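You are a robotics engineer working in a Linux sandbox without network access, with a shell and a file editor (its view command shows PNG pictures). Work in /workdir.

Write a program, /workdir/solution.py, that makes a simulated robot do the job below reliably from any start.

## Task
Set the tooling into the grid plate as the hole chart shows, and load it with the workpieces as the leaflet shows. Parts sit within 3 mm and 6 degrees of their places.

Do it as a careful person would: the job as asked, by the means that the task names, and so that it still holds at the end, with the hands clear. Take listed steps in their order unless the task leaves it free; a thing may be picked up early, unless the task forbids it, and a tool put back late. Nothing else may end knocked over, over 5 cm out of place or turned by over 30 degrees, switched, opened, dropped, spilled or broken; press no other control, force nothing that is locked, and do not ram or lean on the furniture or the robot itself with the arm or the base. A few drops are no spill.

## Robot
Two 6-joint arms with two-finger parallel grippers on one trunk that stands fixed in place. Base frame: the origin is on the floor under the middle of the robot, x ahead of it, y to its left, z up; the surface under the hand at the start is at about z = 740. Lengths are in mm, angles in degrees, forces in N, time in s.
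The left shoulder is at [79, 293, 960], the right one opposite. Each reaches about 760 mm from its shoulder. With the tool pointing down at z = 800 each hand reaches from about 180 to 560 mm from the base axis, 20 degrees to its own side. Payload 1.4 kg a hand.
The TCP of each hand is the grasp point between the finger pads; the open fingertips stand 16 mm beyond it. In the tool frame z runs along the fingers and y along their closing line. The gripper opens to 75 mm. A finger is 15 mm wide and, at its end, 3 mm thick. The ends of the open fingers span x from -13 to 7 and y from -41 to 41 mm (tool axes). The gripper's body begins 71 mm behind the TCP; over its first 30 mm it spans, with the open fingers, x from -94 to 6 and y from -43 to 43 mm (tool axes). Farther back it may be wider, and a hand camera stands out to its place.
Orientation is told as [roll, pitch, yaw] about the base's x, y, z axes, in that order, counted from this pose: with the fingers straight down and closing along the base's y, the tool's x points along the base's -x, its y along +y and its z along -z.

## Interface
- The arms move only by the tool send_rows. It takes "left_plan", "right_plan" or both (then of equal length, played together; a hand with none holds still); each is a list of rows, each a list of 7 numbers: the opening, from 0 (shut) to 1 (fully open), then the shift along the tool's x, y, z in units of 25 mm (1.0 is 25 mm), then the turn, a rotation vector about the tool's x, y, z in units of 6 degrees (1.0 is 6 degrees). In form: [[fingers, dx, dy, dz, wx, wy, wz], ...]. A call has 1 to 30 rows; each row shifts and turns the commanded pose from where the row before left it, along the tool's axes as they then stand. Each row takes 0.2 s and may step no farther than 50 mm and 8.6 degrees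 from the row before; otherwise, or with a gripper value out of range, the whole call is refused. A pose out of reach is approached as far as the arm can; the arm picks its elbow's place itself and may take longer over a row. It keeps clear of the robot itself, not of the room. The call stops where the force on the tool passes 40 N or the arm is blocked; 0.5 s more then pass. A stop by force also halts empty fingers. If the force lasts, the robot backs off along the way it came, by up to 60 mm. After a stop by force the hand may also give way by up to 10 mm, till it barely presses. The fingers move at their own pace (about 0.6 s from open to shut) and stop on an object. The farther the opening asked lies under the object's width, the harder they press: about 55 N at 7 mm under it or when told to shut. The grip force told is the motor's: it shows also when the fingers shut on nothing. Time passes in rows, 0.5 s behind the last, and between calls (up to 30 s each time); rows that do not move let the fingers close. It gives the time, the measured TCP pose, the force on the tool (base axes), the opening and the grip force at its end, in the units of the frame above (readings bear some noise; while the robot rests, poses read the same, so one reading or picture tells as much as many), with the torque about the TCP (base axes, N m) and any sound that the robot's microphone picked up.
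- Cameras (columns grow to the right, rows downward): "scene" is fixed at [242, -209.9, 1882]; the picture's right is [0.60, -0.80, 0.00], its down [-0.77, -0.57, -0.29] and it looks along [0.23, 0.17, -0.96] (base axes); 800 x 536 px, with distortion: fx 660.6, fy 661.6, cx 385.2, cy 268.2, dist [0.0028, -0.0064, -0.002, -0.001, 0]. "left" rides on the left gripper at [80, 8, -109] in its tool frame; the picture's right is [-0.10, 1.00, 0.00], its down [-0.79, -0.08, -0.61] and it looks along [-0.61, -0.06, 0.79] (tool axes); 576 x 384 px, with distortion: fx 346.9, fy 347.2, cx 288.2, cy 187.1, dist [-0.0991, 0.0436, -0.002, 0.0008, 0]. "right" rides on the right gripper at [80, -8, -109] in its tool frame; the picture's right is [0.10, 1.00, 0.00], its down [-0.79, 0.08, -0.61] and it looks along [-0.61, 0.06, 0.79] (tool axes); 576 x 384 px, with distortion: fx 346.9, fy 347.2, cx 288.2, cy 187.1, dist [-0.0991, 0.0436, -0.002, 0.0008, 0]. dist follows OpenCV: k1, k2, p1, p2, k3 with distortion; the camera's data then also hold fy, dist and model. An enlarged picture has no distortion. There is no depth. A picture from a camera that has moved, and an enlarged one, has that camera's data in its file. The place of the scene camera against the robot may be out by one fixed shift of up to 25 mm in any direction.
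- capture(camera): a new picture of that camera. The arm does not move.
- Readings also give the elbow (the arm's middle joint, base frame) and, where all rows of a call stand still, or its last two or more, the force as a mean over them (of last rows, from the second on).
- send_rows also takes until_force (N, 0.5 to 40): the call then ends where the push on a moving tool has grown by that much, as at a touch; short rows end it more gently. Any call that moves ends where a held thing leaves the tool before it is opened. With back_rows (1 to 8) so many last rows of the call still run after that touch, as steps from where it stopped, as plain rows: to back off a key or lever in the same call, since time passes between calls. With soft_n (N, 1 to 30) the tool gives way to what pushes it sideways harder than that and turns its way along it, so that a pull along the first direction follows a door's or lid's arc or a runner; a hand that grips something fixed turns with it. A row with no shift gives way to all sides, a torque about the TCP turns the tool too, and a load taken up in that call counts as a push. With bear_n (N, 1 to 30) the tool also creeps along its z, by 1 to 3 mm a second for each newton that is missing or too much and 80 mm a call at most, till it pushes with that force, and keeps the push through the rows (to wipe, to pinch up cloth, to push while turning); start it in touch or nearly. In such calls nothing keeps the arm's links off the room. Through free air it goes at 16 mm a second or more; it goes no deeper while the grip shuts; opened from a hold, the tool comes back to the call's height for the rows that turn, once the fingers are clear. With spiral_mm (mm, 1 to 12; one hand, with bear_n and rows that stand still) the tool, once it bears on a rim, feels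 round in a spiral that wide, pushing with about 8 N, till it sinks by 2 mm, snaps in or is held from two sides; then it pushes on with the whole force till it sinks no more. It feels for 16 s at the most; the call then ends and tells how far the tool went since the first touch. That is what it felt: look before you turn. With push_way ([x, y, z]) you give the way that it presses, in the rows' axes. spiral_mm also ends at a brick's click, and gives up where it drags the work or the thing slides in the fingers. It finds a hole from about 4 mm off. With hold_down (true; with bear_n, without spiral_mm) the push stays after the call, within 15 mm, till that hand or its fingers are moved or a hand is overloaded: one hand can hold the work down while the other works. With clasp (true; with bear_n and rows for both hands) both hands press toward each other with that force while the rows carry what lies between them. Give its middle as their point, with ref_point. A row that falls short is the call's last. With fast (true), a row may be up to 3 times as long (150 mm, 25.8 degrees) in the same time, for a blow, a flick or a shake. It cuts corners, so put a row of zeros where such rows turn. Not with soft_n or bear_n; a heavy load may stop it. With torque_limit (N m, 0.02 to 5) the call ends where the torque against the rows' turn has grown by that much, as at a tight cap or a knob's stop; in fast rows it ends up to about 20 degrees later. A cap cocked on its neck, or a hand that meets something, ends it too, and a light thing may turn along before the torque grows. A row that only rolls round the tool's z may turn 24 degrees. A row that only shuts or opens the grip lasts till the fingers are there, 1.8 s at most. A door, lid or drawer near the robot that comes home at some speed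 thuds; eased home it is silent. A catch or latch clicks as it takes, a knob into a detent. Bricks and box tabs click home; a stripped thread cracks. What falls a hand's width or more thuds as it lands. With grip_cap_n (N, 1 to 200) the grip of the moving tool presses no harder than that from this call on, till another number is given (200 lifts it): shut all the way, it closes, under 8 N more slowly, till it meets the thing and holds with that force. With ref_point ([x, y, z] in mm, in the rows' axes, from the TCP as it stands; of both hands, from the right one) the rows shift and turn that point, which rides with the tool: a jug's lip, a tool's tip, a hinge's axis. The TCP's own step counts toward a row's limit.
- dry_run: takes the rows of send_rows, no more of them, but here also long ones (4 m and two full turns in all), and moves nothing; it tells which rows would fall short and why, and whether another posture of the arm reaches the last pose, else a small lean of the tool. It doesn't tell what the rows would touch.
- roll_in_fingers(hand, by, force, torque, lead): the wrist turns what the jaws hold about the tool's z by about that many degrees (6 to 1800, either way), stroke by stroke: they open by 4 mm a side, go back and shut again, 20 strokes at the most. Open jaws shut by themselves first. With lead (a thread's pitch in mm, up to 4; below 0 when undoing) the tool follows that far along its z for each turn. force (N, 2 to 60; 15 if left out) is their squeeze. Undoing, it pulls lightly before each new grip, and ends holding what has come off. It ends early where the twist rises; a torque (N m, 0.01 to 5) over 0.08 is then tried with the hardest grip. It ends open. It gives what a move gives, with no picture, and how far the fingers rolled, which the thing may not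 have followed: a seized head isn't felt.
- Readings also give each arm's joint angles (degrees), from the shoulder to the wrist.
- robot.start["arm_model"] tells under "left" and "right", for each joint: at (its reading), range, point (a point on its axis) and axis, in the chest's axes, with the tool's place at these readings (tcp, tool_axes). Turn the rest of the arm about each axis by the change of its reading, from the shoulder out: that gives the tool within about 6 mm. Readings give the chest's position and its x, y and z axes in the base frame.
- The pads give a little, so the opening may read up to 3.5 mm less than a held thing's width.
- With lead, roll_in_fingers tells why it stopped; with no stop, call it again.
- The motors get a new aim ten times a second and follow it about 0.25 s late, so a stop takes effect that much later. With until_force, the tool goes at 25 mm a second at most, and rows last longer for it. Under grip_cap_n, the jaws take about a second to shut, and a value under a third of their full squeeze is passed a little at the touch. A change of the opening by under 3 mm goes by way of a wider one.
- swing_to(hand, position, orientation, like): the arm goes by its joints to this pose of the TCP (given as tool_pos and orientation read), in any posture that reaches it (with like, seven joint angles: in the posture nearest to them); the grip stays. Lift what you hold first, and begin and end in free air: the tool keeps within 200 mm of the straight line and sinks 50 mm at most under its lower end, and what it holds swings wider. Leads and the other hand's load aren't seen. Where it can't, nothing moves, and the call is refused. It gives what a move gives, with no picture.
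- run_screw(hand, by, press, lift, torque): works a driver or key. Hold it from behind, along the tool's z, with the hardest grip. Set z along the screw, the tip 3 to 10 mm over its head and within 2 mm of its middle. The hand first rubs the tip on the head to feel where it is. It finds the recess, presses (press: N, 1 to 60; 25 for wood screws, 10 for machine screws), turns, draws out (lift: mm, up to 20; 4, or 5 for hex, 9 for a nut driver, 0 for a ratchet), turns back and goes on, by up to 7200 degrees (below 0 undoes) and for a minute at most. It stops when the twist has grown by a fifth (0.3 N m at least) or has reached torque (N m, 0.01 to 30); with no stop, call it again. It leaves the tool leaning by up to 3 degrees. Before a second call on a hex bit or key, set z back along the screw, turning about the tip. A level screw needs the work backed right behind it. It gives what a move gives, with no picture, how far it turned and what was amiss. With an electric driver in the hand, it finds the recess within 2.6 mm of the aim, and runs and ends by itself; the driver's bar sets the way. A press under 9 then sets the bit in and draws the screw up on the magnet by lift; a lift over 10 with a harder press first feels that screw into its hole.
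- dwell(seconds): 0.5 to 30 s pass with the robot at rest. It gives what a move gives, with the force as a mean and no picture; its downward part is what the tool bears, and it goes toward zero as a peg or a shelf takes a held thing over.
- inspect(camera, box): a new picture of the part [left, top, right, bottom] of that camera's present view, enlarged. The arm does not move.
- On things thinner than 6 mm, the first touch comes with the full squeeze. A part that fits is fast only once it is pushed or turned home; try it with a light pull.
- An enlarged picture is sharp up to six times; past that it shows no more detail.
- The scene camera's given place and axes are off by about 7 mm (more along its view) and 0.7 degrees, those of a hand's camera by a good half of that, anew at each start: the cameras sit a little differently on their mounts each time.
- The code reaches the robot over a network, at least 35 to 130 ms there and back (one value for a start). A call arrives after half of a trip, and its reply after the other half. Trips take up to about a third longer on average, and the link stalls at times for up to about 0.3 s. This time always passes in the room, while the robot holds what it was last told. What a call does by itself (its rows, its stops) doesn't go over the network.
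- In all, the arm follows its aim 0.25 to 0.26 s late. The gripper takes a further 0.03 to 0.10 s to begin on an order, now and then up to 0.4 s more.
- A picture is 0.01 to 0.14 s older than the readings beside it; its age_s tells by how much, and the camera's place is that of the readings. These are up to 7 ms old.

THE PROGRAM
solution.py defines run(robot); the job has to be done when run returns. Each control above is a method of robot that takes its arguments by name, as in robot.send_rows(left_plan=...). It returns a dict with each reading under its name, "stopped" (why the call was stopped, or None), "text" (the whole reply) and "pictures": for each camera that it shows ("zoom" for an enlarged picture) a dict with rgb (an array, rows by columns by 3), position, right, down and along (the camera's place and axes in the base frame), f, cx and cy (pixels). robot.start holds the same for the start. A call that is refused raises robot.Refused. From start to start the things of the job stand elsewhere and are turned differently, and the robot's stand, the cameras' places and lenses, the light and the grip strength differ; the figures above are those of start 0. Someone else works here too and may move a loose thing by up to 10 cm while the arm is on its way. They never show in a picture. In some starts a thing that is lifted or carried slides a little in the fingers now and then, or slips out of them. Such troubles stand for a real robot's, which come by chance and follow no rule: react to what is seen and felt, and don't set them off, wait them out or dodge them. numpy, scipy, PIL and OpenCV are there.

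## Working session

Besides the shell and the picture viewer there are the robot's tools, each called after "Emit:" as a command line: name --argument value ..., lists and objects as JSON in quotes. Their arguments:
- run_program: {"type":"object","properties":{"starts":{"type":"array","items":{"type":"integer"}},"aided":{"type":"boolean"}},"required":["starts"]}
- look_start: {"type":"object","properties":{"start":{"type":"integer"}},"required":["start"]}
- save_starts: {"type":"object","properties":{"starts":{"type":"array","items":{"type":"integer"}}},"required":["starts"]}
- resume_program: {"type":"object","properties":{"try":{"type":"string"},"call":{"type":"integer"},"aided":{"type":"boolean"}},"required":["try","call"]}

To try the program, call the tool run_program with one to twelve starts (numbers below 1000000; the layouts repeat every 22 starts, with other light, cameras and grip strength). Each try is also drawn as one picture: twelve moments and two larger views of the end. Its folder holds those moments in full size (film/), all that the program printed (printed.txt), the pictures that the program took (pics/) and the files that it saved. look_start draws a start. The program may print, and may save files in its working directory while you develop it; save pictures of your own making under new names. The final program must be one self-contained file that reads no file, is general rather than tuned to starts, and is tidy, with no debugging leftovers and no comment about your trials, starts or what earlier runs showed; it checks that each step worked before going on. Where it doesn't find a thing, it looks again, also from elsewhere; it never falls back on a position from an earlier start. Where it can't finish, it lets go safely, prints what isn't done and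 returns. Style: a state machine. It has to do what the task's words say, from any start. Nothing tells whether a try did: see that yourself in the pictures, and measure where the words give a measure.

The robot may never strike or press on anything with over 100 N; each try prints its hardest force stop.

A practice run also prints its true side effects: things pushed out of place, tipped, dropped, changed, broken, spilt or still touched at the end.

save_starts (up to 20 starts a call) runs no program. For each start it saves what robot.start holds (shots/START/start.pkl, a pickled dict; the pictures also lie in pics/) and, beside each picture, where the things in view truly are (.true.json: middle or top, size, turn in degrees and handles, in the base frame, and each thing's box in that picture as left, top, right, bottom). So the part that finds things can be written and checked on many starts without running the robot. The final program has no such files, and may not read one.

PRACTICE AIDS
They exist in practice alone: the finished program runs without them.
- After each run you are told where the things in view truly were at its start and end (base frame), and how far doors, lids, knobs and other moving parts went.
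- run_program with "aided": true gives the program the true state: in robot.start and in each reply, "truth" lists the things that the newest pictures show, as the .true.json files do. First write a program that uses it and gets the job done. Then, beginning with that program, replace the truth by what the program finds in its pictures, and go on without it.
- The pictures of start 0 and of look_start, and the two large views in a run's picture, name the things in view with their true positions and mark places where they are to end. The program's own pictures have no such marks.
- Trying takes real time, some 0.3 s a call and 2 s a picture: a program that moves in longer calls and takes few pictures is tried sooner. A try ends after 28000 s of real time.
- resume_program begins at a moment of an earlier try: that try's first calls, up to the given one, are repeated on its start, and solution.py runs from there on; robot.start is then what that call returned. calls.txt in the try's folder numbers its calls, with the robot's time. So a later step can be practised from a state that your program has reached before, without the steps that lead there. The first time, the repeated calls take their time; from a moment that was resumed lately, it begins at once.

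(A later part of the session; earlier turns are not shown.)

View /tmp/m.png

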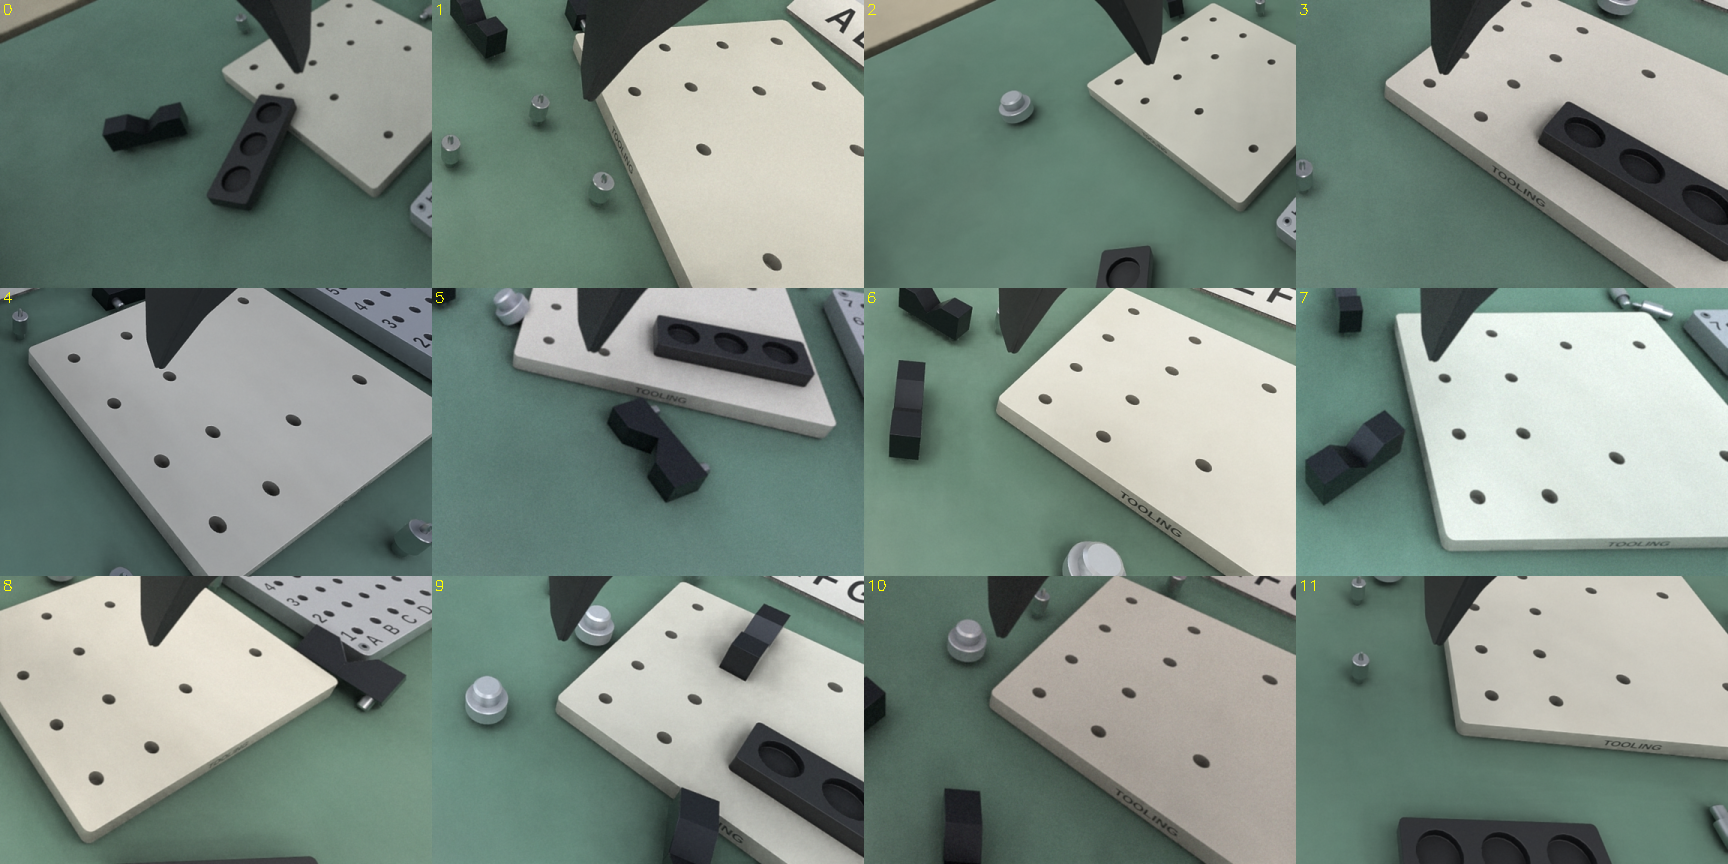

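```bash
cd /workdir && ls && ls src dev runs | head -150 && wc -l src/*.py dev/*.py
```

```text
__pycache__
dev
pics
runs
shots
solution.py
src
start0
dev:
a10.py
a3.py
a3b.py
a7.py
a9.py
base.py
boot.py
build.sh
cal1.py
cal2.py
cal3.py
e1.py
e10.py
e11.py
e2.py
e3.py
e4.py
e5.py
e6.py
e7.py
e8.py
e9.py
ins.py
lab.py
ld.py
m1.py
m2.py
m3.py
m4.py
mont.py
plate0.py
plot.py
rec.py
t_cal.py
tab.py

runs:
002_start1
004_start13
005_start13
006_start11
006_start13
006_start14
007_start11
007_start13
008_start13
009_start0
009_start20
009_start3
010_start33
011_start14
011_start17
011_start39
012_start10
012_start12
013_start10
013_start12
013_start2
014_start10
014_start12
014_start2
015_start44
016_start45
016_start47
016_start48
016_start50
016_start51
016_start52
016_start55
016_start57
016_start61
016_start62
016_start63
016_start65

src:
a_core.py
b_shapes.py
c_view.py
d_fit.py
e_arm.py
f_space.py
g_plan.py
h_cell.py
   247 src/a_core.py
   158 src/b_shapes.py
   136 src/c_view.py
    99 src/d_fit.py
   158 src/e_arm.py
   115 src/f_space.py
   151 src/g_plan.py
   154 src/h_cell.py
     6 dev/a10.py
    18 dev/a3.py
    11 dev/a3b.py
    12 dev/a7.py
    13 dev/a9.py
    92 dev/base.py
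    38 dev/boot.py
    31 dev/cal1.py
    32 dev/cal2.py
    40 dev/cal3.py
    15 dev/e1.py
    18 dev/e10.py
     6 dev/e11.py
    26 dev/e2.py
    31 dev/e3.py
    32 dev/e4.py
    16 dev/e5.py
    18 dev/e6.py
    46 dev/e7.py
    84 dev/e8.py
    22 dev/e9.py
    27 dev/ins.py
    79 dev/lab.py
    65 dev/ld.py
    21 dev/m1.py
    46 dev/m2.py
     8 dev/m3.py
    10 dev/m4.py
     7 dev/mont.py
    77 dev/plate0.py
    17 dev/plot.py
    16 dev/rec.py
    23 dev/t_cal.py
     8 dev/tab.py
  2229 total
```

```bash
cd /workdir && cat src/a_core.py src/b_shapes.py
```

```text
"""Set the tooling into the grid plate and load it with the workpieces.

All geometry is kept in the plate's frame: the origin is on the table under the
middle of the plate, x runs along the rising row numbers, y toward column A and
z up.  Lengths are in mm and angles in degrees.  The plate's holes calibrate the
arms and cameras; parts are found by fitting their outlines to several pictures.
"""
import itertools

import cv2
import numpy as np
from scipy.spatial import ConvexHull, cKDTree
from scipy.spatial.transform import Rotation

cv2.setNumThreads(1)

# ---------------------------------------------------------------- rigid motions

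EX, EY, EZ = np.eye(3)


def unit(v):
    v = np.asarray(v, float)
    return v / np.maximum(np.linalg.norm(v, axis=-1, keepdims=True), 1e-12)


def norm(v):
    return np.linalg.norm(v, axis=-1)


def axis_turn(axis, degrees):
    angle = np.radians(degrees)
    i, j = (axis + 1) % 3, (axis + 2) % 3
    R = np.zeros(np.shape(angle) + (3, 3))
    R[..., axis, axis] = 1
    R[..., i, i] = R[..., j, j] = np.cos(angle)
    R[..., j, i] = np.sin(angle)
    R[..., i, j] = -R[..., j, i]
    return R


def rx(degrees):
    return axis_turn(0, degrees)


def ry(degrees):
    return axis_turn(1, degrees)


def rz(degrees):
    return axis_turn(2, degrees)


def turn(vector):
    """Rotation matrix of a rotation vector."""
    return Rotation.from_rotvec(np.array(vector, float), degrees=True).as_matrix()


def turn_vector(R):
    return Rotation.from_matrix(R).as_rotvec(degrees=True)


def angle_between(a, b):
    return np.degrees(np.arccos(np.clip(np.sum(unit(a) * unit(b), -1), -1, 1)))


def turn_onto(a, b):
    """The shortest rotation that takes direction a to direction b."""
    return turn(unit(np.cross(a, b) + 1e-9 * EX) * angle_between(a, b))


def heading(v):
    return np.degrees(np.arctan2(v[..., 1], v[..., 0]))


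def pose(R=np.eye(3), p=(0, 0, 0)):
    p = np.asarray(p, float)
    T = np.zeros(np.broadcast_shapes(R.shape[:-2], p.shape[:-1]) + (4, 4))
    T[..., :3, :3], T[..., :3, 3], T[..., 3, 3] = R, p, 1
    return T


def inverse(T):
    R = np.swapaxes(T[..., :3, :3], -1, -2)
    return pose(R, -(R @ T[..., :3, 3:])[..., 0])


def apply(T, points):
    points = np.asarray(points, float)
    if points.ndim == 1:
        return T[..., :3, :3] @ points + T[..., :3, 3]
    return points @ np.swapaxes(T[..., :3, :3], -1, -2) + T[..., None, :3, 3]


def shifted(T, step):
    return pose(T[..., :3, :3], T[..., :3, 3] + step)


def nudged(T, twist):
    """T shifted by twist[:3] and turned about its own origin by twist[3:]."""
    return pose(turn(twist[3:]) @ T[:3, :3], T[:3, 3] + twist[:3])


def difference(A, B):
    """The twist that takes pose B to pose A."""
    R = A[..., :3, :3] @ np.swapaxes(B[..., :3, :3], -1, -2)
    return np.concatenate([A[..., :3, 3] - B[..., :3, 3], turn_vector(R)], -1)


def grid(*values):
    """All combinations of the given values, one flat array for each argument."""
    return [a.ravel().astype(float) for a in np.meshgrid(*values, indexing="ij")]


# ------------------------------------------------------------------- kinematics
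# An arm's frame lies on its first axis at shoulder height.  Its six angles are
# zero with the upper arm upright, the forearm ahead and the fingers down.

DOWN = np.diag([-1.0, 1.0, -1.0])
SHOULDER, UPPER_ARM = np.array([20.0, 0, 0]), np.array([0, 0, 264.0])
FOREARM, WRIST = np.array([245.0, 0, 60.05]), np.array([0, 0, -74.05])
HAND = np.array([-44.0, 0, -166.27])
LOWEST = np.array([-140, -80, -68, -174, -84, -114.0])
HIGHEST = np.array([140, 112, 80, -5, 84, 114.0])


def chain(q):
    """Tool pose, and a point on each joint's axis with that axis, for angles q."""
    R1 = rz(q[..., 0])
    R2 = R1 @ ry(q[..., 1])
    R3 = R2 @ ry(q[..., 2])
    R4 = R3 @ ry(q[..., 3])
    R5 = R4 @ rx(q[..., 4])
    R6 = R5 @ rz(q[..., 5])
    shoulder = R1 @ SHOULDER
    elbow = shoulder + R2 @ UPPER_ARM
    wrist = elbow + R3 @ FOREARM
    hand = wrist + R4 @ WRIST
    points = np.stack([0 * hand, shoulder, elbow, wrist, hand, hand], -2)
    axes = np.stack([R1[..., 2], R1[..., 1], R1[..., 1], R1[..., 1], R4[..., 0], R5[..., 2]], -2)
    return pose(R6 @ DOWN, hand + R6 @ HAND), points, axes


def forward(q):
    return chain(q)[0]


def jacobian(q, at=None):
    """Twist of the tool (or of the point at, riding on it) per degree of each joint."""
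    T, points, axes = chain(q)
    at = T[:3, 3] if at is None else at
    return np.vstack([np.radians(np.cross(axes, at - points)).T, axes.T])


def backward(T):
    """Joint angles for tool poses; a pose that is too far gives a straight elbow."""
    R = T[..., :3, :3] @ DOWN
    hand = T[..., :3, 3] - R @ HAND
    q1 = heading(hand)
    R = rz(-q1) @ R
    pitch = np.degrees(np.arctan2(R[..., 0, 2], R[..., 2, 2]))
    q5 = np.degrees(np.arcsin(np.clip(-R[..., 1, 2], -1, 1)))
    q6 = np.degrees(np.arctan2(R[..., 1, 0], R[..., 1, 1]))
    wrist = (rz(-q1) @ hand[..., None])[..., 0] - ry(pitch) @ WRIST - SHOULDER
    a, b = norm(UPPER_ARM), norm(FOREARM)
    bend = np.arccos(np.clip((norm(wrist) ** 2 - a * a - b * b) / (2 * a * b), -1, 1))
    q2 = np.degrees(np.arctan2(wrist[..., 0], wrist[..., 2])
                    - np.arctan2(b * np.sin(bend), a + b * np.cos(bend)))
    q3 = np.degrees(bend - np.arctan2(FOREARM[0], FOREARM[2]))
    return np.stack([q1, q2, q3, pitch - q2 - q3, q5, q6], -1)


def joint_room(q):
    """Degrees left to the nearest joint limit."""
    return np.minimum(q - LOWEST, HIGHEST - q).min(-1)


def weight_torque(q):
    """Rough torque (N m) of the arm's own weight about each joint."""
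    T, p, axes = chain(q)
    masses = [(1.5, (p[..., 1, :] + p[..., 2, :]) / 2), (1.0, (p[..., 2, :] + p[..., 3, :]) / 2),
              (0.5, (p[..., 3, :] + p[..., 4, :]) / 2), (0.4, apply(T, [-44, 0, -131])),
              (0.7, apply(T, [-44, 0, -90]))]
    torque = np.zeros(q.shape)
    for last, (mass, at) in enumerate(masses, 2):
        lever = at[..., None, :] - p
        moment = lever[..., 0] * axes[..., 1] - lever[..., 1] * axes[..., 0]
        torque[..., :last] += 9.81e-3 * mass * moment[..., :last]
    return torque


class Calibration:
    """Where a hand and its camera truly are, given the angles that the motors read."""

    PLAY = np.array([0.15, 0.03, 0.0, 0.0, 0.09, 0.05])
    SAG = np.array([0, 0.04, 0.03, 0.3, 0.6, 0])
    WOBBLE = np.array([0.04, 0.025, 0.025, 0.03, 0.04, 0.03])
    # Expected size of each error: base pose, joint zeros, sag, camera mount.
    SPREAD = np.array([30, 30, 15, 1, 1.5, 3, 1, 2, 2, 3, 3, 3,
                       1e-3, 0.03, 0.03, 0.1, 0.2, 1e-3, 3, 3, 4, 0.3, 0.3, 0.3])

    def __init__(self, base, mount):
        self.given_base, self.given_mount = base, mount
        self.samples = []
        self.use(np.zeros(len(self.SPREAD)))

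    def use(self, errors):
        self.errors = errors
        self.base = nudged(self.given_base, errors[:6])
        self.zeros, self.sag = errors[6:12], self.SAG + errors[12:18]
        self.mount = nudged(self.given_mount, errors[18:])

    def bent(self, q):
        return self.zeros + self.sag * weight_torque(q)

    def tool(self, q):
        return self.base @ forward(q + self.bent(q))

    def angles(self, T):
        q = backward(inverse(self.base) @ T)
        return q - self.bent(q - self.zeros)

    def camera_spread(self, q, wobble):
        """Covariance of the camera's pose where each joint may be off by wobble."""
        J = jacobian(q, (forward(q) @ self.mount)[:3, 3]) * wobble
        J = np.kron(np.eye(2), self.base[:3, :3]) @ J
        return J @ J.T + np.diag([0.1] * 3 + [0.015] * 3) ** 2

    def learn(self, q, camera, covariance):
        """Add a camera pose measured on the plate and fit the errors anew."""
        spread = covariance + self.camera_spread(q, self.WOBBLE)
        self.samples.append((q, camera, np.linalg.inv(np.linalg.cholesky(spread))))
        angles, cameras, whiten = map(np.array, zip(*self.samples))

        def misfit(errors):
            self.use(errors)
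            return (whiten @ difference(self.tool(angles) @ self.mount, cameras)[..., None])[..., 0]

        errors = self.errors
        for round_ in range(3):
            r = misfit(errors)
            trust = 1 / np.sqrt(1 + min(round_, 1) * (norm(r)[:, None] / 6) ** 2)
            J = np.stack([((misfit(errors + 1e-3 * step) - r) * trust).ravel() * 1e3
                          for step in np.diag(self.SPREAD)], 1)
            pull = J.T @ (r * trust).ravel() + errors / self.SPREAD
            errors = errors - self.SPREAD * np.linalg.solve(J.T @ J + np.eye(len(errors)), pull)
        return norm(misfit(errors))
from a_core import *  # dev
# ----------------------------------------------------------------------- shapes


def circle(radius, z, at=(0, 0), count=24):
    return rz(np.arange(count) * 360 / count) @ [radius, 0, z] + [*at, 0]


def turned(*profile, at=(0, 0)):
    """Corners of a round piece whose profile is given as (radius, z) pairs."""
    count = 28 if max(radius for radius, _ in profile) > 5 else 16
    return np.vstack([circle(radius, z, at, count) for radius, z in profile])


def slab(length, width, bottom, top, rounding=0.0, at=(0, 0)):
    """Corners of a block whose upright edges may be rounded."""
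    signs = np.array(list(itertools.product((-1, 1), repeat=2)))
    middles = signs * (np.array([length, width]) / 2 - rounding) + at
    return np.vstack([circle(rounding, z, middle, 12) for middle in middles for z in (bottom, top)])


class Shape:
    """A rigid thing made of convex pieces, with points along its edges and on its skin.

    Pieces are (colour, corners) pairs; rims are the (radius, z, place) of holes.  The
    origin moves to the middle of the bounding box.
    """

    def __init__(self, pieces, rims=(), spacing=2.0):
        corners = np.vstack([points for _, points in pieces])
        self.half = np.ptp(corners, axis=0) / 2
        self.middle = corners.min(0) + self.half
        self.corners, self.radius = corners - self.middle, norm(corners - self.middle).max()
        self.colour = pieces[0][0]
        hulls = [ConvexHull(np.unique((points - self.middle).round(9), axis=0)) for _, points in pieces]
        solids = [hull.equations[np.unique(hull.equations.round(3), axis=0, return_index=True)[1]]
                  for hull in hulls]
        self.planes = np.vstack(solids).astype(np.float32)
        self.firsts = np.cumsum([0] + [len(solid) for solid in solids[:-1]])
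        edges, skin = [], []
        for index, hull in enumerate(hulls):
            coloured = pieces[index][0] == self.colour
            for rows, kept in ((self.edges_of(hull, spacing), edges), (self.skin_of(hull, spacing), skin)):
                outside = (np.delete(self.distances(rows[:, :3]), index, 1) > 0.01).all(1)
                kept.append(np.column_stack([rows[outside], np.full(outside.sum(), coloured)]))
        for radius, z, at in rims:
            spokes = circle(1, 0, count=max(16, int(6 * radius / spacing)))
            face = np.sign(z - self.middle[2]) * EZ + 0 * spokes
            edges.append(np.column_stack([spokes * radius + [*at, z] - self.middle, np.cross(face, spokes),
                                          face, face, np.zeros(len(spokes))]))
        self.edges, self.skin = np.vstack(edges), np.vstack(skin)
        bend = angle_between(self.edges[:, 6:9], self.edges[:, 9:12])
        self.sharp = (bend > 35) | (bend < 0.1)

    @staticmethod
    def edges_of(hull, spacing):
        """Rows of point, direction and the normals of the two faces that meet there."""
        rows = []
        for face, neighbours in enumerate(hull.neighbors):
            for corner, other in enumerate(neighbours):
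                normals = hull.equations[[face, other], :3]
                if other > face and normals[0] @ normals[1] < 0.9999:
                    a, b = hull.points[np.delete(hull.simplices[face], corner)]
                    count = max(1, round(norm(b - a) / spacing))
                    rows += [[*a + (b - a) * (k + 0.5) / count, *unit(b - a), *normals.ravel()]
                             for k in range(count)]
        return np.array(rows)

    @staticmethod
    def skin_of(hull, spacing):
        """Rows of point and normal, strewn evenly over the faces."""
        triangles = hull.points[hull.simplices]
        area = np.cumsum(norm(np.cross(triangles[:, 1] - triangles[:, 0], triangles[:, 2] - triangles[:, 0])))
        faces = np.searchsorted(area, np.arange(0.1, area[-1], 6 * spacing ** 2))
        shares = np.random.default_rng(0).dirichlet(np.ones(3), len(faces))
        return np.column_stack([(shares[:, None] @ triangles[faces])[:, 0], hull.equations[faces, :3]])

    def heights(self, points):
        return points.astype(np.float32) @ self.planes[:, :3].T + self.planes[:, 3]

    def distances(self, points):
        """Distance of each point from each piece; negative inside."""
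        return np.maximum.reduceat(self.heights(points), self.firsts, -1)

    def crossings(self, points, eye):
        """For rays from the eye through points: whether the shape is before, and whether behind, them."""
        at_point = self.heights(points) + 0.08
        slope = self.heights(eye) + 0.08 - at_point
        share = -at_point / np.where(abs(slope) < 1e-6, 1e-6, slope)
        enter = np.maximum.reduceat(np.where(slope < 0, share, -9), self.firsts, -1)
        leave = np.minimum.reduceat(np.where(slope < 0, 1, share), self.firsts, -1)
        return ((enter < leave) & (leave > 0)).any(-1), (enter < leave).any(-1)

    def outline(self, eye, most=150, wanted=True):
        """Edge points seen from eye, their outward directions across the line of sight,
        and which of them part the shape's own colour from the background."""
        sight = eye - self.edges[:, :3]
        first, second = (np.einsum("ij,ij->i", self.edges[:, k:k + 3], sight) > 0 for k in (6, 9))
        chosen = np.flatnonzero(wanted & ((first != second) | (self.sharp & first)))
        chosen = chosen[np.linspace(0, len(chosen) - 1, min(most, len(chosen))).astype(int)]
        edges = self.edges[chosen]
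        outward = unit(np.cross(edges[:, 3:6], sight[chosen]))
        outward *= np.where(np.sum(outward * (edges[:, 6:9] + edges[:, 9:12]), 1) < 0, -1, 1)[:, None]
        hidden, backed = self.crossings(edges[:, :3], eye)
        return edges[~hidden, :3], outward[~hidden], (~backed & (edges[:, 12] > 0))[~hidden]


PIN, PITCH, PLATE_TOP = 10.0, 25.0, 22.0
HOLES = np.array([[(row - 3) * PITCH, (4 - column) * PITCH, PLATE_TOP]
                  for row in range(7) for column in range(9)])


def pin(x=0.0, y=0.0):
    return "steel", turned((2.8, 0), (4, 1.5), (4, PIN), at=(x, y))


def vee_half(side):
    return "black", np.array([[side * x, y, z] for y in (-10, 10)
                              for x, z in ((0, PIN), (33, PIN), (33, 36), (14, 36), (0, 22))], float)


VEE = Shape([vee_half(-1), vee_half(1), pin(-25), pin(25)], spacing=3)
STUD = Shape([("steel", turned((6.5, PIN), (6.5, 25.5), (6, 26))), pin(),
              ("steel", turned((2, 26), (2, 30), (0.8, 33)))], spacing=1.5)
MANDREL = Shape([("steel", turned((15, PIN), (15, 21.4), (14.4, 22))), pin(),
                 ("steel", turned((10, 22), (10, 32.1), (8.2, 34)))])
NEST = Shape([("black", slab(38, 110, PIN, 24, 3)), pin(y=-37.5), pin(y=37.5)],
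             [(12.5, 24, (0, y)) for y in (-35, 0, 35)], spacing=4)
SHAFT = Shape([("steel", turned((12, -25), (12, 25))), ("steel", turned((8, -60), (8, 60)))], spacing=3)
NAMEPLATE = Shape([("red", slab(40, 90, 0, 3, 3))],
                  [(2.8, z, (x, y)) for x in (-12.5, 12.5) for y in (-37.5, 37.5) for z in (0, 3)], spacing=3)
RINGS = {colour: Shape([(colour, turned((18, 0), (18, 14)))], [(10.4, z, (0, 0)) for z in (0, 14)])
         for colour in ("brass", "black")}
KNOBS = {colour: Shape([(colour, turned((11.8, 0), (11.8, 8))), (colour, turned((12, 8.8), (12, 17.6), (10.3, 20)))])
         for colour in ("green", "blue", "orange")}
PLATE = Shape([("plate", slab(195, 245, 4, PLATE_TOP, 5))], [(4.3, PLATE_TOP, at) for at in HOLES[:, :2]], spacing=20)
TOOL_TRAY = Shape([("white", slab(200, 230, 0, 17, 6))], spacing=10)
WORK_TRAY = Shape([("white", slab(200, 230, 0, 12, 6))]
                  + [("black", slab(34, 5, 12, 20, at=(0, y))) for y in (-68, -18)], spacing=10)
CARD = Shape([("white", slab(4, 428, 0, 305) @ ry(25).T)], spacing=12)
PLATFORM = Shape([("black", slab(280, 860, 85, 160))], spacing=60)


def finger_section(z, back, inner, outer):
    return [[x, y, z] for x in (back, 6.8) for y in (inner, outer)]


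def finger(side):
    sections = np.array([finger_section(16, -5, 0, 2.8), finger_section(-11, -29.5, 0.3, 7.5),
                         finger_section(-30, -48, 1, 15), finger_section(-54, -94, 1.5, 25)], float)
    return Shape([("black", sections[k:k + 2].reshape(-1, 3) * [1, side, 1]) for k in range(3)], spacing=3)


FINGERS = {side: finger(side) for side in (-1, 1)}


def fingers_at(tool, opening):
    return [(shape, tool @ pose(p=shape.middle + side * opening / 2 * EY)) for side, shape in FINGERS.items()]
```

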